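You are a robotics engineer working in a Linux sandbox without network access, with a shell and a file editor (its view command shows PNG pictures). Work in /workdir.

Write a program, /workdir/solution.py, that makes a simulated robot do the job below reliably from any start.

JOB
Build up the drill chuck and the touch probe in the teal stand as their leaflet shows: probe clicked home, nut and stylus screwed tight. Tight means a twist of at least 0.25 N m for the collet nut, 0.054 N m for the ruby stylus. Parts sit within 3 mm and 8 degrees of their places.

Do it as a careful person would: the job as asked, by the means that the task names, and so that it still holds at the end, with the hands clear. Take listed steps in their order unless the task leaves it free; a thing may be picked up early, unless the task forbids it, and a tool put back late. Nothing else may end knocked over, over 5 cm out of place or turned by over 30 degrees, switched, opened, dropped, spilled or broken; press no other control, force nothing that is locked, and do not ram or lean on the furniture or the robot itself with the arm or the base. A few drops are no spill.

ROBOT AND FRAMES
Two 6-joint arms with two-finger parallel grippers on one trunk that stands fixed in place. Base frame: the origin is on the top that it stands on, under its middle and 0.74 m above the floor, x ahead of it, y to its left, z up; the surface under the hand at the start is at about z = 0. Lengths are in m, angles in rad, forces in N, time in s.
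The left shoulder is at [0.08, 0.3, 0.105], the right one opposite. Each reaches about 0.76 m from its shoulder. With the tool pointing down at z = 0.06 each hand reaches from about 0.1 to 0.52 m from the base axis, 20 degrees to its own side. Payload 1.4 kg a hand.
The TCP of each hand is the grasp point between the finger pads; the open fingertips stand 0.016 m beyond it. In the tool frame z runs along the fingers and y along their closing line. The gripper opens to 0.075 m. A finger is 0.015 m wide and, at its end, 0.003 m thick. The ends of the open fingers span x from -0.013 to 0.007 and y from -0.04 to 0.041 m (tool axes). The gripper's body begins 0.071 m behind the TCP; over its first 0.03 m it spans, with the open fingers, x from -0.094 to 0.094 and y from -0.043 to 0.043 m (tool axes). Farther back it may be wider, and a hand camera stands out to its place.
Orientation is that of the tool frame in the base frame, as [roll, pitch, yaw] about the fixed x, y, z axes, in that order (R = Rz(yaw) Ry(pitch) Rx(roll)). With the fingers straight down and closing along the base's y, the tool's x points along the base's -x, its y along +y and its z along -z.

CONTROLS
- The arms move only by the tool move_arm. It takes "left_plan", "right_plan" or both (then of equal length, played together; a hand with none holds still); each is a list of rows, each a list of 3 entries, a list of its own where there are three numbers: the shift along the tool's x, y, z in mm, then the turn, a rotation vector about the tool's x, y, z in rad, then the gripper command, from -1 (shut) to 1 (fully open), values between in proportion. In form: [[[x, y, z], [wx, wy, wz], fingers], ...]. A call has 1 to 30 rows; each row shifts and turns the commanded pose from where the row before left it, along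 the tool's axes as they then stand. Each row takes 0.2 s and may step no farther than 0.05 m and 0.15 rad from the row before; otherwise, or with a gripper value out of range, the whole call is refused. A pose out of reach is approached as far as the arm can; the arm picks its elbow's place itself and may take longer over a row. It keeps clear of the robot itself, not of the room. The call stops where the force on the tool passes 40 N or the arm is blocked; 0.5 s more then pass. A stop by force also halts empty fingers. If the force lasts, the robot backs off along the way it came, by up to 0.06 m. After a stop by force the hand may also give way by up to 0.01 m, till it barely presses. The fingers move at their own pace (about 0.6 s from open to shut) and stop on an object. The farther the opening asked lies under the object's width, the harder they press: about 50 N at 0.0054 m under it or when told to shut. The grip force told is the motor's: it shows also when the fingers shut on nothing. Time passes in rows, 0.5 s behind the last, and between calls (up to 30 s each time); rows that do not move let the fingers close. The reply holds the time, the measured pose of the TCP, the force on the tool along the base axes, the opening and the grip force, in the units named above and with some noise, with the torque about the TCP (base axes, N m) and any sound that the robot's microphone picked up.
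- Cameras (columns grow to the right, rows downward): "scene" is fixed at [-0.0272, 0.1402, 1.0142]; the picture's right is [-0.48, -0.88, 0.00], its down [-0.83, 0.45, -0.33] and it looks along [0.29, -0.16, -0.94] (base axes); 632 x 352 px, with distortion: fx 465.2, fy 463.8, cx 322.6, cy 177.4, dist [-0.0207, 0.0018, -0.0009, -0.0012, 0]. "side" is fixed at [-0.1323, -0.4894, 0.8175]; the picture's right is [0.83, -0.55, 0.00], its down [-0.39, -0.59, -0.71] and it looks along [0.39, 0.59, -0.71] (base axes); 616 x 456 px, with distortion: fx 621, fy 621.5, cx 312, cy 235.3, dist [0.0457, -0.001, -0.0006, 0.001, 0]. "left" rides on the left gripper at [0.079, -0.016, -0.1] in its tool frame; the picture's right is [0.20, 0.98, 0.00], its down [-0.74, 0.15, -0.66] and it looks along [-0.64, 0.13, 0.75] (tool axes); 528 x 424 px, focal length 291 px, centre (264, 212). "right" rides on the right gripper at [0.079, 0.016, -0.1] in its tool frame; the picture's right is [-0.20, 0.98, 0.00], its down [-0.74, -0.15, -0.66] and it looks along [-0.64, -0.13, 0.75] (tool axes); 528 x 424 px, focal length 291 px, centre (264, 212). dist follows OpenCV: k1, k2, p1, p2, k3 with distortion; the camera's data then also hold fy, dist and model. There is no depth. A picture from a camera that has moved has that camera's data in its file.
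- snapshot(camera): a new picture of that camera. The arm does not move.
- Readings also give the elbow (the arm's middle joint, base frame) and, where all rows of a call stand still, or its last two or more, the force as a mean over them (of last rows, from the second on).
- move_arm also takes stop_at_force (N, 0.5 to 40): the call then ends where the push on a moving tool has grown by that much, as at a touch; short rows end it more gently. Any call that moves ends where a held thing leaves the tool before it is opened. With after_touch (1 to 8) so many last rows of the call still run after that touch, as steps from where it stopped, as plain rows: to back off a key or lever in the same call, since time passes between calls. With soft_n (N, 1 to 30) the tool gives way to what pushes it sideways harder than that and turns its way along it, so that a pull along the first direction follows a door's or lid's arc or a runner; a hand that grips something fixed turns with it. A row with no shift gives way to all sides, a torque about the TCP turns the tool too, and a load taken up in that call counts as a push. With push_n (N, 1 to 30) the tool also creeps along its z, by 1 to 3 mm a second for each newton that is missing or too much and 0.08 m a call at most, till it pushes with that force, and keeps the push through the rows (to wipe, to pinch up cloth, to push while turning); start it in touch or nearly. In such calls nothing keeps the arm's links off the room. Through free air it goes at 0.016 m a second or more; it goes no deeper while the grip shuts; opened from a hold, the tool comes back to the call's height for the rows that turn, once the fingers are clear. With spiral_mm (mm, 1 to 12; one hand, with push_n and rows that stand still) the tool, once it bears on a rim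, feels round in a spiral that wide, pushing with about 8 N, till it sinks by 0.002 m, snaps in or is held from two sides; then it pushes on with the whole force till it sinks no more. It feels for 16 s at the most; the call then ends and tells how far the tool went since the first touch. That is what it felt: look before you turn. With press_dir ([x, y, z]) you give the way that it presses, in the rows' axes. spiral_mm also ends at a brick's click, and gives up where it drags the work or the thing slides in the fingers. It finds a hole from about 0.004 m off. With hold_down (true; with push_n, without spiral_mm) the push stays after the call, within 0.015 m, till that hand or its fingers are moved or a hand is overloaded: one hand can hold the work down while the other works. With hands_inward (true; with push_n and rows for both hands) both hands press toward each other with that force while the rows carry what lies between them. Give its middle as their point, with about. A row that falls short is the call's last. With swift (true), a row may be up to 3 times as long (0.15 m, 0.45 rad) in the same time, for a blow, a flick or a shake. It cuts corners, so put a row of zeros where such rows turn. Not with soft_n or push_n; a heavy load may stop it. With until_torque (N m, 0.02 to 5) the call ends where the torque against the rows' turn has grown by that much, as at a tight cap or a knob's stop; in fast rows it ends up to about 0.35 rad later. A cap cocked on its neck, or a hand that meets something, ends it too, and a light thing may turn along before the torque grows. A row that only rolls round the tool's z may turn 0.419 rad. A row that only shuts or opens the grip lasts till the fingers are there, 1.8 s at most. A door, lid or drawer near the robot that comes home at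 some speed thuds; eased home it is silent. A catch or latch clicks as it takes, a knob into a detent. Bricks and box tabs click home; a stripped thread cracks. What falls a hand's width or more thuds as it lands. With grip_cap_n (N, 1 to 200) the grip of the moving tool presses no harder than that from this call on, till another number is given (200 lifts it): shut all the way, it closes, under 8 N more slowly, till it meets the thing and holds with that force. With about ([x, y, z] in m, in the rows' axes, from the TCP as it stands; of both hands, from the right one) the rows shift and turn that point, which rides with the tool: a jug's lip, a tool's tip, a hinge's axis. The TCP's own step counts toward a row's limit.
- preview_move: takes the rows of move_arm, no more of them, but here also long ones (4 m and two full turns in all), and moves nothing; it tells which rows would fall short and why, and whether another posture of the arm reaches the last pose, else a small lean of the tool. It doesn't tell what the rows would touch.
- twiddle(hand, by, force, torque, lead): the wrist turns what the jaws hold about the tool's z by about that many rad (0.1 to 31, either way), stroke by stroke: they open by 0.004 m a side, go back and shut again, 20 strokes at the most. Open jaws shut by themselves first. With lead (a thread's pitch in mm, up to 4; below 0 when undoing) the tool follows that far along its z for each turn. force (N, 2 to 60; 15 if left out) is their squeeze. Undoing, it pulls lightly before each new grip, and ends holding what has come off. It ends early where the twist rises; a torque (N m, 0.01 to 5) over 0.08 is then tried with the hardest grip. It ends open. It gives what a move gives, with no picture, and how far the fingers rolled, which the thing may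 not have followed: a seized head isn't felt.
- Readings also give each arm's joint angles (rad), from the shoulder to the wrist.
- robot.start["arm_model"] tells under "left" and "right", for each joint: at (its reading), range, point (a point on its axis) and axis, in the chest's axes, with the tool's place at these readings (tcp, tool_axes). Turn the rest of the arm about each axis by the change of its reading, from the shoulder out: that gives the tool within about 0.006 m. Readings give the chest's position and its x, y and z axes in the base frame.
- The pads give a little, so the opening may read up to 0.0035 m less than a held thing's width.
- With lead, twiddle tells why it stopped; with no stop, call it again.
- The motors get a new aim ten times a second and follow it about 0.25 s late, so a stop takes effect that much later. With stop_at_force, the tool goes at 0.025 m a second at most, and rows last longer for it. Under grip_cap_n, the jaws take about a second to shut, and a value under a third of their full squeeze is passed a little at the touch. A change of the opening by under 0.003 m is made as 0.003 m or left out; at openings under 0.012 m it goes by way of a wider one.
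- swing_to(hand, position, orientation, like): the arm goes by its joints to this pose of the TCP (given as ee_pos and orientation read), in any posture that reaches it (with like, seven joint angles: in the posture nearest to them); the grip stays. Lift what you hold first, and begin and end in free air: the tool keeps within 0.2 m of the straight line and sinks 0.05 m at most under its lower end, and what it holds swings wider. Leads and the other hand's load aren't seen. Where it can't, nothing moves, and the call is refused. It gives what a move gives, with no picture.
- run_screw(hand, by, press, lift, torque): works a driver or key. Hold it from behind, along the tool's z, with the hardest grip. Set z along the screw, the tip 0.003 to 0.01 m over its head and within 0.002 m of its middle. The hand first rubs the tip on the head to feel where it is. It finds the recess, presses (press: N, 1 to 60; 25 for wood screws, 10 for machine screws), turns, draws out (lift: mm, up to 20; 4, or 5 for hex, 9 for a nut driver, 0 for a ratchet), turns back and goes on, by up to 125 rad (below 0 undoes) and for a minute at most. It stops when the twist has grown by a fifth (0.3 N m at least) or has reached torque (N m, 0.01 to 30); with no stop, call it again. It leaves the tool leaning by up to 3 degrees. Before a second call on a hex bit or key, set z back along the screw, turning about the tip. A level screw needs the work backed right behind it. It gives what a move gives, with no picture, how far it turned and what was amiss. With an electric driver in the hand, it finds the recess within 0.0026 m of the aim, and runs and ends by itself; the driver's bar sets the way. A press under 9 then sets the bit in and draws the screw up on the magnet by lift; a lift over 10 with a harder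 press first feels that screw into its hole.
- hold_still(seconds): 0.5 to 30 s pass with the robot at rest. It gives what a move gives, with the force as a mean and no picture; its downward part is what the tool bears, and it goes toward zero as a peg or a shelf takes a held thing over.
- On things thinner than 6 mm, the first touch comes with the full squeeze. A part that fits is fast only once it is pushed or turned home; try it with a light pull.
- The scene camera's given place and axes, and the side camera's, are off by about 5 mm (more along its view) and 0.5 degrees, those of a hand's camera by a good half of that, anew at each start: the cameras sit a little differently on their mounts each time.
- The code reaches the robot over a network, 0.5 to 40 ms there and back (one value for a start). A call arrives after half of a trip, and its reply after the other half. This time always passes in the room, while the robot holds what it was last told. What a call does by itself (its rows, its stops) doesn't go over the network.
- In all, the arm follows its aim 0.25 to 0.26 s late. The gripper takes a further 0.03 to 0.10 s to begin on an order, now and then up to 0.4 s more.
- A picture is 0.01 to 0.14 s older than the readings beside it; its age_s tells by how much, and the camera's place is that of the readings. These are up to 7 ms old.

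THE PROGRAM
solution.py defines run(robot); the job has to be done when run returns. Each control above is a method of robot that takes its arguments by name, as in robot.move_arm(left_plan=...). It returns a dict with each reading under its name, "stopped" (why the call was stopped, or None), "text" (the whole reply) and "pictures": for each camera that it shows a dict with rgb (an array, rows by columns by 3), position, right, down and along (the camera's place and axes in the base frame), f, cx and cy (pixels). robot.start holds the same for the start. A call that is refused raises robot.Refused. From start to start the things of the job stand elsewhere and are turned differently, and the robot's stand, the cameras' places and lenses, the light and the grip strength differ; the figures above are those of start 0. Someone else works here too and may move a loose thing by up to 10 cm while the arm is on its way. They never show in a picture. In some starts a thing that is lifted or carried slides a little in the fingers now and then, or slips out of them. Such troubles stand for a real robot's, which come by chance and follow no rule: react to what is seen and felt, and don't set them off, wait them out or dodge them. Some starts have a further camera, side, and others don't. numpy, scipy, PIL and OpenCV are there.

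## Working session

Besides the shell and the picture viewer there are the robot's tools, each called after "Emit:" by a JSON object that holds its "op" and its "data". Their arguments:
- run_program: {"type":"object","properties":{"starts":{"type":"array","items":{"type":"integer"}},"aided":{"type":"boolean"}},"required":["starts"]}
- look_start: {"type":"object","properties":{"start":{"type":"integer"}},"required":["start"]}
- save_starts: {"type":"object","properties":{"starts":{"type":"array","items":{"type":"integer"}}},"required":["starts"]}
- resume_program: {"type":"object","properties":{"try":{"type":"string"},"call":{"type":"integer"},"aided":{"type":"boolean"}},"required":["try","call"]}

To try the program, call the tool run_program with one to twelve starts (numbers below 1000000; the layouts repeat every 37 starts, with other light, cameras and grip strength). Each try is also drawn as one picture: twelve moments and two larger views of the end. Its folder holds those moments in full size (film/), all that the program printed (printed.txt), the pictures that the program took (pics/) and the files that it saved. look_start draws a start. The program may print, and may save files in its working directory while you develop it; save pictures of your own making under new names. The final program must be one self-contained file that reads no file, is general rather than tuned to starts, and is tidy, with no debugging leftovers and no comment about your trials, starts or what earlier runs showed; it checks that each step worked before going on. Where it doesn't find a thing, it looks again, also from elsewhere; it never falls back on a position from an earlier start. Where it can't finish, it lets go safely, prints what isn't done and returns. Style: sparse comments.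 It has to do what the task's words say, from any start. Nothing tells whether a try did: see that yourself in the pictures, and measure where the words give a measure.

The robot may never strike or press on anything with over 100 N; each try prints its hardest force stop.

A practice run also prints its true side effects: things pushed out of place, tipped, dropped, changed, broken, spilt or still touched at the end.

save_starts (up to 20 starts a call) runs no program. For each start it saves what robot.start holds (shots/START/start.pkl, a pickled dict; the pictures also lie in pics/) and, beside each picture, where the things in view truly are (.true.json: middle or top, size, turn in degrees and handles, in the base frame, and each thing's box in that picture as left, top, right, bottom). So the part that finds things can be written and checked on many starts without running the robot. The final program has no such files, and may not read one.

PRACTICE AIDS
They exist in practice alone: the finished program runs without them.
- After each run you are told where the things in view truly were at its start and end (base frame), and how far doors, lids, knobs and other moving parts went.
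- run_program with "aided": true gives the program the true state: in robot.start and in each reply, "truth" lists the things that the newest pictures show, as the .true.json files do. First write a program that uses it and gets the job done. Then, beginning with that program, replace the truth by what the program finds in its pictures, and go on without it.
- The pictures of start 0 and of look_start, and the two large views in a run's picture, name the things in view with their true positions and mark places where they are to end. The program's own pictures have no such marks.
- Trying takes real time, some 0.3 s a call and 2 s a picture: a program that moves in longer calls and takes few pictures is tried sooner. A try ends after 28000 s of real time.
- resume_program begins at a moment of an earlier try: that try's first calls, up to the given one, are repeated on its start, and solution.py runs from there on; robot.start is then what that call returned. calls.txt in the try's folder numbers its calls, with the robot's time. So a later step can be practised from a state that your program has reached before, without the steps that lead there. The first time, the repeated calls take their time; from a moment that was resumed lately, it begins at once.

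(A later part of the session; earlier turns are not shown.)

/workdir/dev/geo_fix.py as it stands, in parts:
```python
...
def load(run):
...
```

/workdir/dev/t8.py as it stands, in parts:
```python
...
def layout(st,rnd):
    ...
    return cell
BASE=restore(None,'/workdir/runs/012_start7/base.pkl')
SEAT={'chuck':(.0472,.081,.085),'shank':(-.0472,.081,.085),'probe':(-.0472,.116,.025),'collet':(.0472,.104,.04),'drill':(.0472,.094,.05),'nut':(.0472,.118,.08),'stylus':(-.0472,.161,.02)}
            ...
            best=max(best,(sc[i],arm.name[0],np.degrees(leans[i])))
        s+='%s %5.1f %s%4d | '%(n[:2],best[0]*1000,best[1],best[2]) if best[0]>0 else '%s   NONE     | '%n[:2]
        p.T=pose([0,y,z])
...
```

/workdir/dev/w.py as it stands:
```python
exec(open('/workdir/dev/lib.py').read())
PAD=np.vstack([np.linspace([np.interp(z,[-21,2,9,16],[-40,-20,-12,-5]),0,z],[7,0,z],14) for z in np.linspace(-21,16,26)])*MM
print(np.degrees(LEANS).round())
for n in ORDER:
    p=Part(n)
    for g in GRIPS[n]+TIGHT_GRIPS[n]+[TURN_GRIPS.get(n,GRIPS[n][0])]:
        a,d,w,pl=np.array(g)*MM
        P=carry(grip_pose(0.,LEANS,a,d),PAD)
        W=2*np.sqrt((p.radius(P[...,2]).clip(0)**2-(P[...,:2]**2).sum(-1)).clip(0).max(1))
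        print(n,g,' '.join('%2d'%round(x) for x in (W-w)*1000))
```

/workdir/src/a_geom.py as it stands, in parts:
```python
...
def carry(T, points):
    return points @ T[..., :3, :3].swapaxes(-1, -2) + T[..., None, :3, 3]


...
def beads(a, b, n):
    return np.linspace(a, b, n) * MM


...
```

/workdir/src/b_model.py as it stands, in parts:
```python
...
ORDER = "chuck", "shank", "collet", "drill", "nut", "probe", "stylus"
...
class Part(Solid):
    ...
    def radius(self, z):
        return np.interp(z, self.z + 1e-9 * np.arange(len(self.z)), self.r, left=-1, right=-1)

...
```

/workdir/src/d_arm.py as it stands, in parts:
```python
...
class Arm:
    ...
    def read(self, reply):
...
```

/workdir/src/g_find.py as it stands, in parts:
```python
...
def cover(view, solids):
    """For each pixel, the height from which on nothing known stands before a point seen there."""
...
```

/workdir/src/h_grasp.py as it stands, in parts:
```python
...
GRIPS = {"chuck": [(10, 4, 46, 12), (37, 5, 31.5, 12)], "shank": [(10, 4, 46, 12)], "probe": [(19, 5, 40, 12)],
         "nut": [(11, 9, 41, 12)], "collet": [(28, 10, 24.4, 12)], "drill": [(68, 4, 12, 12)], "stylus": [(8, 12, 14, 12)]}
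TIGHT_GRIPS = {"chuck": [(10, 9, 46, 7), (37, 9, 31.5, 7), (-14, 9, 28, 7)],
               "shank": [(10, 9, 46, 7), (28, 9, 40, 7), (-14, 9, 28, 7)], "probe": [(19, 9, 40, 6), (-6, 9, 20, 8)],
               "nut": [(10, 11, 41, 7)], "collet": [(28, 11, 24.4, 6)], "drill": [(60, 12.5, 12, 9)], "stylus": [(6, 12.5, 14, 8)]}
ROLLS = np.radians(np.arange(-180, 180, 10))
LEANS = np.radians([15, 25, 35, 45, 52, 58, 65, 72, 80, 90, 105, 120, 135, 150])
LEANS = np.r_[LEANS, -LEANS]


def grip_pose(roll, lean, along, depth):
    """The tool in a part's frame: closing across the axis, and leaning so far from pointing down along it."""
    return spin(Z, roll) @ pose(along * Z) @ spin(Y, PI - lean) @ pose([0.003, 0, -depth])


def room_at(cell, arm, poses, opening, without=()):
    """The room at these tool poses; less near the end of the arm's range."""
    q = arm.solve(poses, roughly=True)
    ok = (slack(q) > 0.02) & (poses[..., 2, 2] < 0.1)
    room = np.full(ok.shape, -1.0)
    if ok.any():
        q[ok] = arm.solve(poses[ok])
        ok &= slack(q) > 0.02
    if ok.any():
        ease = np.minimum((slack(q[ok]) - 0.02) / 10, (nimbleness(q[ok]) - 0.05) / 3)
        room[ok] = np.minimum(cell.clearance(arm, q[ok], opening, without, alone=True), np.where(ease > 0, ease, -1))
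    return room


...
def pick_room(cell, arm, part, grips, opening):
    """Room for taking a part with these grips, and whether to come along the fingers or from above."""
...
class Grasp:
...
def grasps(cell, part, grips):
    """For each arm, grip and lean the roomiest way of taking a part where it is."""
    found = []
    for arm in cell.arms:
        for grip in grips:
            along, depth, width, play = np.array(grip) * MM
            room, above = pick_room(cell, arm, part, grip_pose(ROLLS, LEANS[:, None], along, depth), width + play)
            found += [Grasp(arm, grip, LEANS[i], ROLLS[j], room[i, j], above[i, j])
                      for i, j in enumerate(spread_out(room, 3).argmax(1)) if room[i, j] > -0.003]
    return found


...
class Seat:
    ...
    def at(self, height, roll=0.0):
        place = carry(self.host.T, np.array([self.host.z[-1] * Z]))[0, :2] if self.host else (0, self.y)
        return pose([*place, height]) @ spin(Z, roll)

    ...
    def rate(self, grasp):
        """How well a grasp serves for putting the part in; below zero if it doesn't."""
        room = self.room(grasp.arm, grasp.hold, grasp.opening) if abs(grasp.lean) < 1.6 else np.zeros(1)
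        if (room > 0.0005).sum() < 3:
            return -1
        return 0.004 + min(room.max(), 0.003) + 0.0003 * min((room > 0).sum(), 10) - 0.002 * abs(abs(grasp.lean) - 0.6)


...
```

```bash
cd /workdir && python dev/w.py; cat dev/lib.py dev/lay.py dev/o3.py; cat runs/030_start9/dev.txt | grep -v '^     low' | head -120
```

```text
[  15.   25.   35.   45.   52.   58.   65.   72.   80.   90.  105.  120.  135.  150.  -15.  -25.  -35.  -45.  -52.  -58.  -65.  -72.  -80.  -90. -105. -120. -135. -150.]
chuck (10, 4, 46, 12)  0  0  0  0  0  0  0  0  0  0  0  0  0  0  0  0  0  0  0  0  0  0  0  0  0  0  0  0
chuck (37, 5, 31.5, 12)  0  0  0  0  0  0  0  0  0  0  0 10 14 14  0  0  0  0  0  0  0  7 11 14 14 14 14 14
chuck (10, 9, 46, 7)  0  0  0  0  0  0  0  0  0  0  0  0  0  0  0  0  0  0  0  0  0  0  0  0  0  0  0  0
chuck (37, 9, 31.5, 7)  0  0  0  0  0  0  0  0  0  0  0 10 14 14  0  0  0  0  0  0  0  0  7 12 14 14 14 14
chuck (-14, 9, 28, 7) 18 18 18 18 18 18 18 18 18 17 13  2  1  2 18 18 18 18 18 17 16 12  3  3  3  3  3  2
chuck (40, 8, 31.5, 10)  0  0  0  0  0  0  0  0  0  0  0  3 13 14  0  0  0  0  0  0  0  0  1 10 14 14 14 14
shank (10, 4, 46, 12)  0  0  0  0  0  0  0  0  0  0  0  0  0  0  0  0  0  0  0  0  0  0  0  0  0  0  0  0
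shank (10, 9, 46, 7)  0  0  0  0  0  0  0  0  0  0  0  0  0  0  0  0  0  0  0  0  0  0  0  0  0  0  0  0
shank (28, 9, 40, 7)  5  6  6  6  6  6  6  6  6  6  6  6  6  6  0  0  0  0  1  3  5  6  6  6  6  6  6  6
shank (-14, 9, 28, 7) 18 18 18 18 18 18 18 18 18 17 13  2  1  2 18 18 18 18 18 17 16 12  3  3  3  3  3  2
shank (29, 10, 40, 10)  0  5  6  6  6  6  6  6  6  6  6  6  6  6  0  0  0  0  0  0  2  4  6  6  6  6  6  6
collet (28, 10, 24.4, 12)  0  0  0  0  0  0  0  0  0  0  0  0  0  0  0  0  0  0  0  0  0  0  0  0  0  0  0  0
collet (28, 11, 24.4, 6)  0  0  0  0  0  0  0  0  0  0  0  0  0  0  0  0  0  0  0  0  0  0  0  0  0  0  0  0
collet (28, 10, 24.4, 12)  0  0  0  0  0  0  0  0  0  0  0  0  0  0  0  0  0  0  0  0  0  0  0  0  0  0  0  0
drill (68, 4, 12, 12)  0  0  0  0  0  0  0  0  0  0  0  0  0  0  0  0  0  0  0  0  0  0  0  0  0  0  0  0
drill (60, 12.5, 12, 9)  0  0  0  0  0  0  0  0  0  0  0  0  0  0  0  0  0  0  0  0  0  0  0  0  0  0  0  0
drill (68, 4, 12, 12)  0  0  0  0  0  0  0  0  0  0  0  0  0  0  0  0  0  0  0  0  0  0  0  0  0  0  0  0
nut (11, 9, 41, 12)  0  0  0  0  0  0  0  0  0  0  0  0  0  0  0  0  0  0  0  0  0  0  0  0  0  0  0  0
nut (10, 11, 41, 7)  0  0  0  0  0  0  0  0  0  0  0  0  0  0  0  0  0  0  0  0  0  0  0  0  0  0  0  0
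nut (11, 8, 41, 10)  0  0  0  0  0  0  0  0  0  0  0  0  0  0  0  0  0  0  0  0  0  0  0  0  0  0  0  0
probe (19, 5, 40, 12)  0  0  0  0  0  0  0  0  0  0  0  0  0  0  0  0  0  0  0  0  0  0  0  0  0  0  0  0
probe (19, 9, 40, 6)  0  0  0  0  0  0  0  0  0  0  0  0  0  0  0  0  0  0  0  0  0  0  0  0  0  0  0  0
probe (-6, 9, 20, 8) 20 20 20 20 20 20 20 20 20 20 20 20 20 20 20 20 20 20 20 20 20 20 20 20 20 20 20 20
probe (24, 6, 40, 10)  0  0  0  0  0  0  0  0  0  0  0  0  0  0  0  0  0  0  0  0  0  0  0  0  0  0  0  0
stylus (8, 12, 14, 12)  0  0  0  0  0  0  0  0  0  0  0  0  0  0  0  0  0  0  0  0  0  0  0  0  0  0  0  0
stylus (6, 12.5, 14, 8)  0  0  0  0  0  0  0  0  0  0  0  0  0  0  0  0  0  0  0  0  0  0  0  0  0  0  0  0
stylus (8, 12, 14, 10)  0  0  0  0  0  0  0  0  0  0  0  0  0  0  0  0  0  0  0  0  0  0  0  0  0  0  0  0
import sys,glob,pickle,json,time,os
for f in sorted(glob.glob('/workdir/src/[a-z]_*.py')): exec(compile(open(f).read(),f,'exec'))
np.set_printoptions(precision=4,suppress=True,linewidth=200)
LAY=pickle.load(open('/workdir/dev/layouts.pkl','rb'))
def origin(start): return np.array([.257,[t for t in LAY[start%37] if t['name']=='twist drill'][0]['centre'][1]+.2105,0])
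def draw(v,pts=(),sc=2,col=(0,0,255),im=None,gamma=.8):
    if im is None: im=cv2.resize((255*(v.rgb[...,::-1]/255)**gamma).astype(np.uint8),None,fx=sc,fy=sc,interpolation=cv2.INTER_CUBIC)
    if len(pts):
        for x,y in v.project(np.asarray(pts)[:,:3]): cv2.circle(im,(int(round(((x+.5)*sc-.5)*16)),int(round(((y+.5)*sc-.5)*16))),14,col,-1,cv2.LINE_AA,4)
    return im
def mont(ims,cols,name='/workdir/tmp/m.png'):
    h=max(i.shape[0] for i in ims);w=max(i.shape[1] for i in ims)
    ims=[cv2.copyMakeBorder(i,0,h-i.shape[0],0,w-i.shape[1],cv2.BORDER_CONSTANT) for i in ims]
    while len(ims)%cols: ims.append(ims[0]*0)
    cv2.imwrite(name,np.vstack([np.hstack(ims[r:r+cols]) for r in range(0,len(ims),cols)]))
def shot(i): return pickle.load(open(f'/workdir/shots/{i}/start.pkl','rb'))
exec(open('/workdir/dev/harness.py').read().replace("open('dev.txt', 'w')",'sys.stdout'))
exec(open('/workdir/dev/lib.py').read())
for i in range(37):
    o=origin(i);d={t['name']:t for t in LAY[i]}
    s='%2d y%4d '%(i,o[1]*1000)
    for n in ('chuck','shank','probe','collet','nut'):
        t=d.get(TRUE[n])
        if t: c=(np.array(t['centre'])-o)*1000; s+='%s %4d %4d %2d t%3d y%4d | '%(n[:2],*c,t['tilt'],t['yaw'])
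    print(s)
print(LAY[0][0])
__name__='x';exec(open('/workdir/dev/t8.py').read())
leans=np.radians([0,15,30,45,55,65,75,90,105,115,125,135,150,165,180]);leans=np.r_[leans,-leans[1:-1]]
R=np.radians(np.arange(-180,180,7.5))
S={'chuck':[(10,46),(37,31.5),(-12,28),(-40,20),(-58,9)],'shank':[(10,46),(29,40),(-12,28),(-40,20),(-58,9)],'probe':[(19,40),(-6,20)]}
for a in sys.argv[1:]:
    st,n=a.split(':');cell=layout(int(st),0);p=cell.parts[n]
    if n=='probe':
        for m in ('chuck','shank'): cell.parts[m].T=None
    print(a,mm(p.T[:3,3]),p.T[:3,2],'floor',cell.floor,'part room',mm(cell.room_for(moved_balls(p.T,p.balls)+[0,0,.003,0],(p,))))
    for along,w in S[n]:
        s='   %4d '%along
        for depth,play in ((4,12),(9,12),(9,6)):
            best=(-1,'-',0,0)
            for arm in cell.arms:
                G=grip_pose(R[None],leans[:,None],along*MM,depth*MM)
                pr,above=pick_room(cell,arm,p,G,(w+play)*MM)
                i,j=np.unravel_index(pr.argmax(),pr.shape);best=max(best,(pr.max(),arm.name[0],np.degrees(leans[i]),np.degrees(np.arcsin((p.T@G[i,j])[2,1]))))
            s+=' %5.1f %s lean%4d roll%4d |'%(max(best[0]*1000,-99),*best[1:])
        print(s)
  leaflet [166.6  44.7   1.2]
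  leaflet [ 160.4 -552.3    1.1]
  leaflet [166.5  44.9   0.7]
  leaflet [ 158.5 -551.7    0.1]
     fit chuck [ 98.  -44.4  21.7] [-0.51  0.86 -0.  ] [   0.44    0.52    0.78 1935.  ]
     fit chuck [ 98.  -44.3  21.7] [-0.51  0.86  0.  ] [   0.44    0.52    0.77 1934.  ]
     fit chuck [ 98.6 -43.9  21. ] [-0.59  0.79  0.17] [   0.31    0.38    0.51 1876.  ]
     fit chuck [ 87.6 -26.8  21.3] [ 0.49 -0.87 -0.02] [   0.34    0.49    0.53 1714.  ]
     fit chuck [ 87.8 -27.2  21.2] [ 0.5  -0.87  0.03] [   0.33    0.48    0.53 1756.  ]
     fit chuck [ 98.  -44.4  21.7] [-0.51  0.86 -0.  ] [   0.44    0.52    0.78 1933.  ]
     fit chuck [ 99.1 -45.8  21.2] [-0.5   0.87 -0.01] [   0.42    0.5     0.65 1942.  ]
     fit chuck [ 97.9 -44.3  21.7] [-0.51  0.86 -0.  ] [   0.44    0.51    0.78 1934.  ]
     fit chuck [ 98.  -44.3  21.6] [-0.51  0.86  0.  ] [   0.45    0.52    0.79 1929.  ]
     fit shank [-100.9  211.4   20.8] [0.4  0.91 0.1 ] [   0.51    0.34    0.77 1965.  ]
     fit shank [-100.9  211.4   20.8] [0.4  0.91 0.1 ] [   0.51    0.34    0.77 1963.  ]
     fit shank [-100.9  211.5   20.7] [0.4  0.91 0.11] [   0.52    0.34    0.77 1963.  ]
     fit shank [-100.9  211.4   20.8] [0.4  0.91 0.1 ] [   0.51    0.34    0.76 1966.  ]
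     fit shank [-100.9  211.4   20.7] [0.4  0.91 0.11] [   0.52    0.34    0.77 1965.  ]
     fit shank [-100.9  211.4   20.8] [0.4  0.91 0.11] [   0.51    0.34    0.77 1962.  ]
     fit probe [ 59.4 101.1  19.7] [-0.77  0.64 -0.01] [   0.59    0.51    0.81 1519.  ]
     fit probe [ 59.4 101.1  19.7] [-0.77  0.64 -0.01] [   0.59    0.52    0.81 1519.  ]
     fit probe [ 59.4 101.1  19.6] [-0.77  0.64 -0.01] [   0.6     0.53    0.81 1522.  ]
     fit nut [   5.7 -156.4   19.8] [0. 0. 1.] [  0.54   0.6    0.87 839.  ]
     fit nut [   5.6 -156.1   37.6] [ 0.01 -0.   -1.  ] [  0.53   0.59   0.78 496.  ]
     fit nut [   5.6 -156.1   37.9] [ 0. -0. -1.] [  0.55   0.61   0.78 497.  ]
     fit nut [   5.7 -156.4   19.8] [0. 0. 1.] [  0.54   0.6    0.87 840.  ]
     fit nut [   5.7 -156.4   19.8] [0. 0. 1.] [  0.54   0.6    0.87 839.  ]
     fit nut [   5.7 -156.3   19.8] [-0. -0.  1.] [  0.54   0.6    0.87 839.  ]
     fit nut [   5.7 -156.4   19.8] [-0.  0.  1.] [  0.54   0.6    0.87 839.  ]
     fit nut [   5.7 -156.1   37.9] [-0. -0. -1.] [  0.55   0.61   0.78 496.  ]
     fit nut [   5.7 -156.1   38. ] [-0.02  0.01 -1.  ] [  0.54   0.6    0.78 497.  ]
     fit collet [-136.7  -52.    -0.4] [-0.  0.  1.] [  0.25   0.23   0.8  918.  ]
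     fit collet [-139.4  -49.7   31.4] [-0. -0. -1.] [  0.09   0.09   0.52 740.  ]
     fit collet [-136.8  -52.    -0.3] [0. 0. 1.] [  0.25   0.22   0.8  919.  ]
     fit collet [-136.6  -52.    -0.4] [-0.  0.  1.] [  0.26   0.23   0.79 918.  ]
     fit collet [-139.6  -50.    31.3] [ 0.01  0.02 -1.  ] [  0.09   0.1    0.52 740.  ]
     fit collet [-139.2  -49.4   31.3] [-0.01 -0.01 -1.  ] [  0.08   0.08   0.51 741.  ]
     fit drill [ -57.8 -211.3    4.3] [-0.  0.  1.] [  0.09   0.14   0.78 441.  ]
     fit stylus [   4.2 -210.7   21. ] [-0. -0.  1.] [  0.22   0.43   0.81 463.  ]
    shank true [-107.   195.5   20. ] 84 66.0 mine-true (array([-0.4,  1.3, -1. ]), 84)
    probe true [ 47.  110.5  20. ] 90 -130.0 mine-true (array([-0.2,  1.1, -0.5]), 90)
    chuck true [102.  -52.5  22. ] 90 121.0 mine-true (array([ 0.7,  0.2, -0.4]), 90)
    nut true [   5.  -156.5   32. ] 0 -96.0 mine-true (array([ 0.7,  0.2, -0.7]), 0)
    collet true [-136.   -52.5   16. ] 0 37.0 mine-true (array([-0.7,  0.6, -0.4]), 0)
    drill true [ -58.  -210.5   52. ] 0 -90.0 mine-true (array([ 0. , -0.8,  0.3]), 0)
    stylus true [   4.  -210.5   47. ] 0 -90.0 mine-true (array([ 0.2, -0.2,  0.5]), 0)
===== chuck 132.8 57 114
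state before_chuck clock 132.8
  take chuck right at 10.0 lean -80.0 room 5.9 True 0.71 [-0.1  0.4  0.1 -3.4 -2.   2.4]
  at tcp [ 90.8 -32.7  24.1] miss [0.2 0.5 1.  3.  1.9 0.9] lag [ 1.9 -0.   8.  -4.9  8.3 -2. ] [-2.3  0.9 -1.8] F [-1.7 -1.  -1.6] open 57.9
  shut tcp [ 91.1 -31.9  24.2] miss [-0.1 -0.3  0.9 -0.5  2.2  1.1] lag [ 2.2 -0.5  8.9 -3.   5.7 -1.8] [-2.7  0.2 -1.9] F [-0.4 -0.7 -1.3] open 45.6
  hold chuck True 0.6 [0.3 0.1 1.3 4.5 2.7 1. ]
  put down [108.8 -38.4  23. ] [ 0.24 -0.97  0.02] 14.5
  hold chuck False 0.6 [-0.1 -0.1  0.1  1.2  0.3  1.2]
     fit chuck [108.6 -38.8  22.2] [ 0.23 -0.97  0.  ] [  0.65   0.8    0.68 234.  ]
     fit chuck [108.5 -38.2  21.4] [ 0.23 -0.97  0.02] [  0.62   0.7    0.62 232.  ]
    chuck true [106.  -29.5  22. ] 90 -76.0 mine-true (array([ 0.4, -0.3,  0.2]), 90)
  take chuck right at 10.0 lean 72.0 room 6.0 True 0.7 [ 0.1  1.  -0.8  3.   0.7  0.8]
  at tcp [110.7 -45.6  25.7] miss [-0.  -0.3  0.4  1.3  0.6  2.9] lag [ 3.6 14.1 -2.4  3.   0.3  2.2] [-1.9  0.7 -4.4] F [3.3 0.9 0.8] open 57.6
  shut tcp [110.6 -45.5  24.9] miss [ 0.1 -0.4  1.2  2.  -3.2  1.8] lag [ 2.6 10.1  0.1  0.5 -0.6  1.1] [-1.5  0.3 -3.6] F [-0.4  0.1  1.7] open 45.6
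  hold chuck True 0.68 [ 0.1  0.3  1.1  1.1  0.3 -3.5]
  hold chuck False 0.65 [ 0.1  0.1  0.1 -6.1 -4.2 -0.1]
  sight 2 0.77 [-0.1  1.1  2.3  4.5 -2.5  0.1]
    chuck true [  0.   47.5 164. ] 1 50.0 mine-true (array([0.4, 1.1, 0.7]), 1)
  sight 1 0.9 [-0.   0.  -0.4  3.   3.4  0. ]
    chuck true [  0.   46.5 152. ] 0 51.0 mine-true (array([0.7, 0.7, 0.7]), 0)
  hover tcp [ -1.9  43.  167.8] miss [-0.4  0.2 -0.1 -0.3 -1.6  4.9] lag [-1.5 -1.6  5.   8.8  7.5 -2.4] [-1.4 -1.2 -3.7] F [-0.4  0.6 -4.2] open 45.6
  height 90.0
  standing 2 [(np.float64(0.57), np.float64(88.8)), (np.float64(0.57), np.float64(88.8))] [-0.1 48.  88.8] [14.   2.2]
    chuck true [ 0.  47.5 80. ] 0 51.0 mine-true (array([-0.3,  0.4, -0.4]), 1)
  turner left lean 18.0 span 130.0
    keys 25.0 -1.2 0.19
    keys 51.0 -1.6 0.09
    keys 77.0 -3.3 0.1
    keys 103.0 -4.2 0.09
  standing 1 [(np.float64(0.64), np.float64(88.2)), (np.float64(0.64), np.float64(88.6))] [-1.4 46.4 88.2] [ 5.1 -9. ]
    chuck true [-2.  45.5 80. ] 0 -51.0 mine-true (array([ 0.6,  1. , -1. ]), 1)
TROUBLE chuck 347.9 the chuck isn't home
 search chuck [-0.0014  0.0464  0.0882]
  leaflet [166.4  45.2   0.2]
  leaflet [ 159.3 -551.9    1.5]
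     fit chuck [-1.2 46.7 80.5] [ 0. -0.  1.] [  0.1    0.13   0.61 425.  ]
     fit chuck [-1.5 46.4 88.8] [-0. -0.  1.] [  0.06   0.13   0.78 409.  ]
    shank true [-107.   195.5   20. ] 84 66.0 mine-true (array([-0.4,  1.3, -1. ]), 84)
    probe true [ 47.  110.5  20. ] 90 -130.0 mine-true (array([-0.2,  1.1, -0.5]), 90)
    chuck true [-2.  45.5 80. ] 0 -51.0 mine-true (array([ 0.5,  0.9, -0.4]), 0)
    nut true [   5.  -156.5   32. ] 0 -96.0 mine-true (array([ 0.7,  0.2, -0.7]), 0)
    collet true [-136.   -52.5   16. ] 0 37.0 mine-true (array([-0.7,  0.6, -0.4]), 0)
    drill true [ -58.  -210.5   52. ] 0 -90.0 mine-true (array([ 0. , -0.8,  0.3]), 0)
    stylus true [   4.  -210.5   47. ] 0 -90.0 mine-true (array([ 0.2, -0.2,  0.5]), 0)
  standing 0 [(0.0, np.float64(80.0)), (0.0, np.float64(90.0))] [ 0.  47.2 80. ] [0. 0.]
    chuck true [-2.  45.5 80. ] 0 -51.0 mine-true (array([ 2. ,  1.7, -9.2]), 0)
  standing 2 [(np.float64(0.68), np.float64(89.2)), (np.float64(0.67), np.float64(89.2))] [-1.6 46.5 89.2] [-4.6 -5.9]
    chuck true [-2.  45.5 80. ] 0 -51.0 mine-true (array([0.4, 1.1, 0. ]), 0)
  turner left lean 18.0 span 130.0
    keys 25.0 -0.8 0.13
    keys 49.0 -9.4 0.52
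  standing 1 [(np.float64(0.71), np.float64(79.6)), (np.float64(0.68), np.float64(79.9))] [ 0.1 47.1 79.6] [ 7.8 -5. ]
    chuck true [ 0.  46.5 71. ] 0 -92.0 mine-true (array([-0. ,  0.6, -0.6]), 1)
===== shank 433.4 259 293
state before_shank clock 433.4
  take shank left at 28.0 lean 45.0 room 0.6 True 0.79 [-0.6  0.   0.5 -9.4  4.3 -1.1]
  at tcp [-87.8 239.6  32.7] miss [ 0.3 -0.  -0.   0.6 -3.7 -2.8] lag [ 1.2  3.1  8.4 -8.9 -8.   2.9] [-0.8 -1.1 -1.1] F [0.6 0.6 1.5] open 46.5
  shut tcp [-87.7 239.5  32.3] miss [ 0.2  0.1  0.4  1.6 -4.  -2.9] lag [ 1.3  0.6  8.  -6.6 -7.1  3.3] [-0.9 -1.  -0.7] F [0.7 1.8 1.3] open 45.0
TROUBLE shank 453.6 the fingers missed the shank
 search shank [-0.1015  0.2115  0.0212]
  leaflet [166.6  44.7   0.7]
  leaflet [ 158.4 -552.2   -0.6]
     fit shank [-102.   208.3   20.7] [0.39 0.89 0.22] [  0.56   0.51   0.77 885.  ]
     fit shank [-102.2  206.    21.8] [0.35 0.93 0.08] [  0.55   0.51   0.6  874.  ]
     fit shank [-102.   208.7   20.4] [0.39 0.89 0.24] [  0.5    0.46   0.79 898.  ]
     fit shank [-102.   208.3   20.7] [0.39 0.89 0.23] [  0.56   0.5    0.77 886.  ]
     fit shank [-102.2  206.7   21.6] [0.37 0.92 0.13] [  0.61   0.53   0.64 881.  ]
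     fit shank [-103.1  203.    22. ] [ 0.31  0.95 -0.05] [  0.47   0.5    0.51 876.  ]
    shank true [-108.   192.5   17. ] 76 66.0 mine-true (array([-0.3,  1.4,  0.1]), 77)
    probe true [ 47.  110.5  20. ] 90 -130.0 mine-true (array([-0.2,  1.1, -0.5]), 90)
    nut true [   5.  -156.5   32. ] 0 -96.0 mine-true (array([ 0.7,  0.2, -0.7]), 0)
    collet true [-136.   -52.5   16. ] 0 37.0 mine-true (array([-0.7,  0.6, -0.4]), 0)
    drill true [ -58.  -210.5   52. ] 0 -90.0 mine-true (array([ 0. , -0.8,  0.3]), 0)
    stylus true [   4.  -210.5   47. ] 0 -90.0 mine-true (array([ 0.2, -0.2,  0.5]), 0)
```

```bash
cd /workdir && python - <<'EOF'
import re
p='src/h_grasp.py';s=open(p).read()
s=s.replace('''               "shank": [(10, 9, 46, 7), (28, 9, 40, 7), (-14, 9, 28, 7)], "probe": [(19, 9, 40, 6), (-6, 9, 20, 8)],
''','''               "shank": [(10, 9, 46, 7), (18, 9, 46, 6), (28, 9, 40, 7), (-14, 9, 28, 7)],
               "probe": [(19, 9, 40, 6), (28, 9, 40, 6), (8, 9, 40, 6)],
''')
s=s.replace('''LEANS = np.r_[LEANS, -LEANS]
''','''LEANS = np.r_[LEANS, -LEANS]
PAD = np.vstack([beads([np.interp(z, [-21, 2, 9, 16], [-40, -20, -12, -5]), 0, z], [7, 0, z], 14) for z in np.linspace(-21, 16, 26)])
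''')
s=s.replace('''def room_at(cell''','''def grip_width(part, hold):
    """How wide a part is at the widest spot that the pads cover."""
    spots = carry(hold, PAD)
    return 2 * np.sqrt((part.radius(spots[..., 2]).clip(0) ** 2 - (spots[..., :2] ** 2).sum(-1)).max(-1).clip(0))


def room_at(cell''')
s=s.replace('''            room, above = pick_room(cell, arm, part, grip_pose(ROLLS, LEANS[:, None], along, depth), width + play)
            found += [Grasp(arm, grip, LEANS[i], ROLLS[j], room[i, j], above[i, j])
''','''            leans = LEANS[grip_width(part, grip_pose(0.0, LEANS, along, depth)) < width + 0.0025]
            room, above = pick_room(cell, arm, part, grip_pose(ROLLS, leans[:, None], along, depth), width + play)
            found += [Grasp(arm, grip, leans[i], ROLLS[j], room[i, j], above[i, j])
''')
open(p,'w').write(s)
EOF
cat > dev/t15.py <<'EOF'
__name__='x';exec(open('/workdir/dev/t8.py').read())
for st in map(int,sys.argv[1:]):
    cell=layout(st,0);s='%2d '%st;t0=time.time();cell.floor=0
    for n in ('chuck','shank','collet','nut','probe'):
        p=cell.parts[n]
        # earlier parts seated
        for m in ORDER[:ORDER.index(n)]: cell.parts[m].T=Seat(cell,cell.parts[m]).at(Seat(cell,cell.parts[m]).home)
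        picks=grasps(cell,p,GRIPS[n]);tight=''
        if not any(g.room>.0015 for g in picks): picks+=grasps(cell,p,TIGHT_GRIPS[n]);tight='T'
        seat=Seat(cell,p)
        direct=[g for g in picks if g.room>.0005 and g.along>0 and seat.rate(g)>0]
        b=max(direct or picks,key=lambda g:g.room,default=None)
        s+='%s %s%s %4.1f %s%3d %4d | '%(n[:2],'d' if direct else 'R',tight,b.room*1000,b.arm.name[0],b.along*1000,np.degrees(b.lean)) if b else '%s NONE | '%n[:2]
    print(s,round(time.time()-t0),flush=True)
EOF
(python dev/t15.py $(seq 0 2 36) > tmp/t15a.txt 2>&1 &) ; python dev/t15.py $(seq 1 2 36) > tmp/t15b.txt 2>&1; sleep 15; sort -n tmp/t15a.txt tmp/t15b.txt
```

```text
 0 ch R  6.0 l 10  -90 | sh d  1.5 l 10  -52 | co d  6.0 l 28   14 | nu d  5.0 l 11  -35 | pr dT  3.0 l  8   90 |  3
 1 ch d  6.0 l 10  -58 | sh d  6.0 r 10   72 | co d  6.0 l 28   14 | nu d  5.0 l 11  -35 | pr RT  0.3 l  8  119 |  3
 2 ch RT  0.7 l 10  105 | sh d  5.4 l 10   80 | co d  6.0 l 28   14 | nu d  5.0 l 11  -35 | pr R  2.5 r 19  105 |  3
 3 ch d  3.1 l 37  -58 | sh R  5.8 r 10  -90 | co d  6.0 l 28  -14 | nu d  5.0 l 11  -35 | pr dT  3.0 r  8   90 |  4
 4 ch R  6.0 l 10  119 | sh R  5.4 l 10  119 | co d  6.0 l 28  -14 | nu d  5.0 l 11  -35 | pr d  6.0 l 19  -58 |  3
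 5 ch R  6.0 l 10 -105 | sh d  6.0 l 10   72 | co d  6.0 l 28   14 | nu d  1.9 l 11   25 | pr R  1.8 l 19  105 |  3
 6 ch RT  1.4 l-14  119 | sh d  0.6 r 10  -52 | co d  6.0 l 28   14 | nu d  1.9 l 11   25 | pr R  6.0 l 19  119 |  3
 7 ch d  6.0 l 10   80 | sh d  1.9 l 10   80 | co d  6.0 l 28  -14 | nu d  1.9 l 11   25 | pr d  4.1 l 19   90 |  3
 8 ch d  4.8 l 37   72 | sh d  6.0 r 10  -35 | co d  6.0 r 28   14 | nu d  5.0 r 11  -35 | pr d  2.7 r 19  -72 |  3
 9 ch d  1.5 l 37  -58 | sh dT  1.7 l 18   52 | co d  6.0 r 28  -14 | nu d  5.0 r 11  -35 | pr RT  0.0 r 28  -80 |  4
10 ch RT  3.6 l 37   90 | sh d  6.0 l 10  -52 | co d  6.0 l 28  -14 | nu d  5.0 l 11  -35 | pr d  4.3 l 19   90 |  3
11 ch d  6.0 l 10  -58 | sh d  1.9 r 10   80 | co d  6.0 r 28   25 | nu d  5.0 l 11  -35 | pr NONE |  3
12 ch d  5.6 l 37   80 | sh R  5.8 r 10  -90 | co d  6.0 l 28  -14 | nu d  4.1 l 11  -35 | pr d  6.0 r 19  -58 |  3
13 ch R  4.3 l 10  -80 | sh R  5.2 l 10  -80 | co RT -0.3 l 28  -25 | nu d  1.9 l 11   25 | pr R  6.0 r 19  -58 |  2
14 ch R  4.6 l 10  -80 | sh R  2.0 l 10 -135 | co d  6.0 l 28   14 | nu d  1.9 l 11   25 | pr RT  3.0 l  8   90 |  2
15 ch d  6.0 l 10  -58 | sh R  6.0 l 10   90 | co d  6.0 r 28   25 | nu d  5.0 l 11  -35 | pr d  4.3 r 19   90 |  3
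16 ch RT  2.2 l 10  -80 | sh R  6.0 l 10   72 | co d  6.0 l 28  -14 | nu d  1.9 l 11   25 | pr R  6.0 l 19  105 |  2
17 ch d  6.0 r 10  -35 | sh d  6.0 l 10   80 | co d  6.0 l 28  -14 | nu d  5.0 l 11  -35 | pr d  6.0 r 19   65 |  4
18 ch R  4.4 l 37   90 | sh R  6.0 l 10  -65 | co d  6.0 l 28   14 | nu d  1.9 l 11   25 | pr d  3.7 l 19  -58 |  2
19 ch R  6.0 r 10 -105 | sh R  6.0 l 10   90 | co d  6.0 r 28   14 | nu d  1.9 l 11   25 | pr d  6.0 r 19  -58 |  3
20 ch NONE | sh RT -0.2 l 10   90 | co d  6.0 l 28   14 | nu d  5.0 l 11  -35 | pr R  1.8 r 19 -105 |  3
21 ch RT -0.5 r 10 -119 | sh d  5.8 l 10   80 | co d  6.0 l 28  -14 | nu d  5.0 l 11  -35 | pr d  3.8 r 19   90 |  3
22 ch d  4.4 l 37   80 | sh R  1.6 l 10  -80 | co d  6.0 l 28  -14 | nu d  5.0 l 11  -35 | pr d  6.0 l 19   65 |  3
23 ch R  4.2 l 10 -105 | sh R  4.5 l 10  105 | co d  6.0 l 28   14 | nu d  1.9 l 11   25 | pr d  6.0 l 19  -65 |  2
24 ch R  5.8 r 10  -90 | sh dT  1.6 r 28  -52 | co d  6.0 l 28   25 | nu d  1.9 l 11   25 | pr d  5.2 r 19   90 |  3
25 ch d  4.5 l 37   72 | sh d  2.3 l 10  -52 | co dT  1.0 l 28   52 | nu d  2.2 l 11  -35 | pr d  4.3 r 19   90 |  2
26 ch d  3.1 l 10  -45 | sh d  6.0 l 10   72 | co d  6.0 l 28   14 | nu d  5.0 r 11  -35 | pr d  6.0 r 19   90 |  3
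27 ch R  6.0 l 10  105 | sh R  4.5 l 10  105 | co d  6.0 l 28  -14 | nu d  1.9 l 11   25 | pr dT  3.0 r  8   90 |  4
28 ch RT  1.9 r-14  119 | sh d  3.6 r 10   80 | co d  6.0 l 28  -14 | nu d  5.0 r 11  -35 | pr RT -0.1 r 28   58 |  4
29 ch R  5.2 r 10  -90 | sh d  6.0 l 10   72 | co d  6.0 l 28  -14 | nu d  5.0 l 11  -35 | pr NONE |  3
30 ch d  6.0 r 37  -45 | sh NONE | co d  6.0 l 28   14 | nu d  5.0 l 11  -35 | pr d  1.2 r 19  -72 |  3
31 ch d  5.8 l 37   90 | sh RT  3.5 l 10 -105 | co d  6.0 r 28   14 | nu d  4.2 r 11  -35 | pr d  6.0 r 19  -58 |  3
32 ch d  5.8 l 37   80 | sh dT  3.0 r 18  -65 | co d  6.0 r 28   25 | nu d  5.0 l 11  -35 | pr d  6.0 r 19  -52 |  4
33 ch d  6.0 l 37  -45 | sh RT -1.0 l 10  -90 | co d  6.0 l 28  -14 | nu d  5.0 r 11  -35 | pr R  6.0 l 19  135 |  3
34 ch RT  3.6 l 37   90 | sh R  6.0 r 10 -105 | co d  6.0 l 28   14 | nu d  1.9 l 11   25 | pr d  6.0 r 19   80 |  3
35 ch dT  1.5 l 37   80 | sh d  6.0 l 10   72 | co d  6.0 l 28  -14 | nu d  5.0 l 11  -35 | pr R  4.2 r 19 -105 |  3
36 ch RT  3.3 l-14  135 | sh dT  3.6 r 10  -45 | co d  6.0 l 28   25 | nu d  5.0 l 11  -35 | pr dT  2.9 l  8   90 |  5
```

```bash
cd /workdir && sed -i "s#runs/012_start7/base.pkl#runs/030_start20/before_chuck.pkl#" dev/t8.py && python dev/t15.py 11 20 29 30 1 9 13 21 28 33; python dev/lay.py | sed -n '1,37p' | awk 'NR==12||NR==21||NR==30||NR==31||NR==2||NR==10||NR==14||NR==22||NR==29||NR==34'; grep -E "take|true" runs/030_start20/dev.txt | head -14
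```

```text
11 ch d  6.0 l 10  -58 | sh d  1.9 r 10   80 | co d  6.0 r 28   25 | nu d  5.0 l 11  -35 | pr NONE |  3
20 ch NONE | sh RT -0.2 l 10   90 | co d  6.0 l 28   14 | nu d  5.0 l 11  -35 | pr R  1.8 r 19 -105 |  3
29 ch R  5.2 r 10  -90 | sh d  6.0 l 10   72 | co d  6.0 l 28  -14 | nu d  5.0 l 11  -35 | pr NONE |  3
30 ch d  6.0 r 37  -45 | sh NONE | co d  6.0 l 28  -14 | nu d  5.0 l 11  -35 | pr d  1.2 r 19  -72 |  3
 1 ch d  6.0 l 10  -58 | sh d  6.0 r 10   72 | co d  6.0 l 28   14 | nu d  5.0 l 11  -35 | pr RT  0.3 l  8  119 |  3
 9 ch d  1.5 l 37  -58 | sh dT  1.7 l 18   52 | co d  6.0 r 28  -14 | nu d  5.0 r 11  -35 | pr RT  0.0 r 28  -80 |  3
13 ch R  4.3 l 10  -80 | sh R  5.2 l 10  -80 | co RT -0.3 l 28  -25 | nu d  1.9 l 11   25 | pr R  6.0 r 19  -58 |  2
21 ch RT -0.5 r 10 -119 | sh d  5.8 l 10   80 | co d  6.0 l 28  -14 | nu d  5.0 l 11  -35 | pr d  3.8 r 19   90 |  3
28 ch RT  1.9 r-14  119 | sh d  3.6 r 10   80 | co d  6.0 l 28   14 | nu d  5.0 r 11  -35 | pr RT -0.1 r 28   58 |  3
33 ch d  6.0 l 37  -45 | sh RT -1.0 l 10  -90 | co d  6.0 l 28   14 | nu d  5.0 r 11  -35 | pr R  6.0 l 19  135 |  3
 1 y  70 ch   77  290 22 t 90 y-171 | sh   74   18 20 t 84 y -50 | pr  110  127 20 t 90 y  58 | co -131 -128 16 t  0 y 114 | nu   12 -159 32 t  0 y -97 | 
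 9 y -29 ch  101  -52 22 t 90 y 121 | sh -107  195 20 t 84 y  66 | pr   46  110 20 t 90 y-130 | co -136  -52 16 t  0 y  37 | nu    5 -156 32 t  0 y -96 | 
11 y  70 ch  117    3 22 t 90 y  74 | sh  -80   22 20 t 84 y  99 | pr  -96 -282 20 t 90 y-105 | co  131 -245 16 t  0 y 152 | nu    6 -160 32 t  0 y -87 | 
13 y 270 ch   90  102 22 t 90 y-112 | sh  -63  266 20 t 84 y-130 | pr -170 -128 20 t 90 y -56 | co  -90    9 16 t  0 y 145 | nu  -11 -159 32 t  0 y-108 | 
20 y  70 ch   72  232 22 t 90 y-171 | sh -116  167 18 t 75 y -19 | pr   70  -18 20 t 90 y 143 | co   56  -92 16 t  0 y  59 | nu    1 -145 32 t  0 y -92 | 
21 y  70 ch   76  107 22 t 90 y 159 | sh  -81  -23 20 t 84 y -91 | pr -231 -184 20 t 90 y 154 | co -204   30 16 t  0 y -83 | nu   -6 -163 32 t  0 y -84 | 
28 y -29 ch -101  109 20 t 75 y  66 | sh -143  162 17 t 76 y   7 | pr  119 -153 20 t 90 y -95 | co -100   56 16 t  0 y 144 | nu   -6 -157 32 t  0 y -91 | 
29 y  70 ch -113  -64 22 t 90 y 177 | sh  -95  104 20 t 84 y-135 | pr    1  121 20 t 90 y  83 | co   86   99 16 t  0 y -68 | nu   -1 -164 32 t  0 y -84 | 
30 y  70 ch -111  -32 22 t 90 y -99 | sh    1  225 18 t 75 y -88 | pr  101   39 20 t 90 y-153 | co -103  107 16 t  0 y  62 | nu   -1 -163 32 t  0 y -85 | 
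33 y -29 ch   50  280 22 t 90 y 101 | sh  -60  256 20 t 84 y 140 | pr -188 -124 20 t 90 y-107 | co  -83   67 16 t  0 y 177 | nu    5 -159 32 t  0 y -88 | 
    shank true [-116.   167.5   18. ] 75 -19.0 mine-true (array([-0. ,  1. , -0.6]), 75)
    probe true [ 70.  -18.5  20. ] 90 143.0 mine-true (array([-0.6,  0.9, -0.2]), 90)
    chuck true [ 72.  232.5  22. ] 90 -171.0 mine-true (array([ 0.5,  1.3, -0.9]), 90)
    nut true [   1.  -145.5   32. ] 0 -92.0 mine-true (array([ 0.4, -0.3, -0.2]), 0)
    collet true [ 57.  -92.5  16. ] 0 59.0 mine-true (array([ 0.5, -0.4,  0.1]), 0)
    drill true [ -58.  -210.5   52. ] 0 -90.0 mine-true (array([-0. , -0.1,  0.6]), 0)
    stylus true [   4.  -210.5   47. ] 0 -90.0 mine-true (array([ 0.3, -0.2,  0.4]), 0)
  take chuck left at -14.0 lean -105.0 room 2.5 True 0.77 [-0.3  0.9  1.  -0.1  0.5 -4. ]
    chuck true [ 70.  273.5  23. ] 90 59.0 mine-true (array([ 1. ,  1.4, -0.8]), 91)
  take chuck left at 10.0 lean 52.0 room 4.6 True 0.73 [-0.4  0.7  0.7  8.4 14.  -1.5]
    chuck true [ -3.   45.5 164. ] 1 -70.0 mine-true (array([0.2, 0.8, 0.3]), 2)
    chuck true [  0.   46.5 152. ] 1 -70.0 mine-true (array([0.3, 1. , 0.5]), 1)
    chuck true [ 1.  46.5 80. ] 0 -70.0 mine-true (array([-0.3,  0.7,  0. ]), 1)
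    chuck true [ 0.  46.5 71. ] 0 -92.0 mine-true (array([-0.1,  0.9,  0.5]), 0)
```

```bash
cd /workdir && for d in runs/030_* runs/027_*; do echo $d; grep -m1 "fit probe" $d/dev.txt; grep -m1 "probe true" $d/dev.txt; done; python - <<'EOF'
import pickle
L=pickle.load(open('/workdir/dev/layouts.pkl','rb'))
for t in L[30]: print(t)
EOF
```

```text
runs/030_start10
     fit probe [99.8  7.9 19.9] [ 0.71  0.7  -0.02] [   0.42    0.39    0.84 1573.  ]
    probe true [111.   18.5  20. ] 90 44.0 mine-true (array([ 0.6,  1. , -0.4]), 91)
runs/030_start13
     fit probe [-183.7 -137.1   19.7] [ 0.83  0.56 -0.01] [   0.48    0.59    0.8  1338.  ]
    probe true [-170.  -128.5   20. ] 90 -56.0 mine-true (array([ 0. ,  0.6, -0.5]), 91)
runs/030_start20
     fit probe [ 82.6 -27.5  19.8] [-0.8  0.6  0. ] [   0.5     0.35    0.83 1026.  ]
    probe true [ 70.  -18.5  20. ] 90 143.0 mine-true (array([-0.6,  0.9, -0.2]), 90)
runs/030_start9
     fit probe [ 59.4 101.1  19.7] [-0.77  0.64 -0.01] [   0.59    0.51    0.81 1519.  ]
    probe true [ 47.  110.5  20. ] 90 -130.0 mine-true (array([-0.2,  1.1, -0.5]), 90)
runs/027_start19
     fit probe [-166.4  -77.5   20.5] [ 0.82  0.57 -0.02] [   0.46    0.55    0.84 1315.  ]
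    probe true [-153.   -68.5   20. ] 90 -56.0 mine-true (array([0.1, 0.4, 0.1]), 91)
runs/027_start4
     fit probe [ 110.4 -110.7   19.6] [-0.89  0.45 -0.01] [   0.56    0.57    0.81 1696.  ]
    probe true [  96.  -103.5   20. ] 90 64.0 mine-true (array([-0.4,  0.3, -0.6]), 90)
runs/027_start7
     fit probe [ 93.  106.5  19.9] [-0.2  -0.98 -0.02] [   0.43    0.5     0.85 1313.  ]
    probe true [89.  89.5 20. ] 90 -102.0 mine-true (array([ 0.6,  0.8, -0.4]), 91)
{'name': 'collet chuck', 'centre': [0.146, 0.038, 0.022], 'size': [0.043, 0.046, 0.118], 'yaw': -99.0, 'tilt': 90, 'foot_top_z': [0.0, 0.043]}
{'name': 'gold collet', 'centre': [0.154, 0.178, 0.016], 'size': [0.024, 0.024, 0.032], 'yaw': 62.0, 'tilt': 0, 'foot_top_z': [0.0, 0.032]}
{'name': 'twist drill', 'centre': [0.199, -0.14, 0.052], 'size': [0.012, 0.012, 0.096], 'yaw': -90.0, 'tilt': 0, 'foot_top_z': [0.004, 0.1]}
{'name': 'probe shank', 'centre': [0.258, 0.296, 0.018], 'size': [0.043, 0.046, 0.104], 'yaw': -88.0, 'tilt': 75, 'foot_top_z': [-0.02, 0.056]}
{'name': 'collet nut', 'centre': [0.256, -0.093, 0.032], 'size': [0.041, 0.041, 0.023], 'yaw': -85.0, 'tilt': 0, 'foot_top_z': [0.02, 0.043]}
{'name': 'touch probe', 'centre': [0.359, 0.11, 0.02], 'size': [0.04, 0.04, 0.057], 'yaw': -153.0, 'tilt': 90, 'foot_top_z': [0.0, 0.04]}
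{'name': 'ruby stylus', 'centre': [0.261, -0.14, 0.047], 'size': [0.014, 0.014, 0.065], 'yaw': -90.0, 'tilt': 0, 'foot_top_z': [0.014, 0.079]}
{'name': 'aluminium billet', 'centre': [0.301, -0.3, 0.018], 'size': [0.045, 0.07, 0.035], 'yaw': -2.0, 'tilt': 0, 'foot_top_z': [0.0, 0.035]}
{'name': 'brass wedge', 'centre': [0.303, -0.219, 0.016], 'size': [0.028, 0.05, 0.032], 'yaw': -87.0, 'tilt': 0, 'foot_top_z': [0.0, 0.032]}
{'name': 'fixed jaw', 'centre': [0.21, -0.302, 0.011], 'size': [0.036, 0.07, 0.022], 'yaw': -92.0, 'tilt': 0, 'foot_top_z': [0.0, 0.022]}
{'name': 'leaflet', 'centre': [0.514, -0.48, 0.133], 'size': [0.42, 0.193, 0.265], 'yaw': -90.0, 'tilt': 0, 'foot_top_z': [0.0, 0.265]}
{'name': 'sliding jaw', 'centre': [0.21, -0.238, 0.011], 'size': [0.025, 0.07, 0.022], 'yaw': -92.0, 'tilt': 0, 'foot_top_z': [0.0, 0.022]}
{'name': 'leaflet', 'centre': [0.519, 0.01, 0.133], 'size': [0.42, 0.193, 0.265], 'yaw': -94.0, 'tilt': 0, 'foot_top_z': [0.0, 0.265], 'box': [0, 106, 167, 424]}
{'name': 'aluminium billet', 'centre': [0.301, -0.66, 0.018], 'size': [0.045, 0.07, 0.035], 'yaw': 2.0, 'tilt': 0, 'foot_top_z': [0.0, 0.035]}
{'name': 'fixed jaw', 'centre': [0.21, -0.658, 0.011], 'size': [0.036, 0.07, 0.022], 'yaw': 92.0, 'tilt': 0, 'foot_top_z': [0.0, 0.022]}
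```

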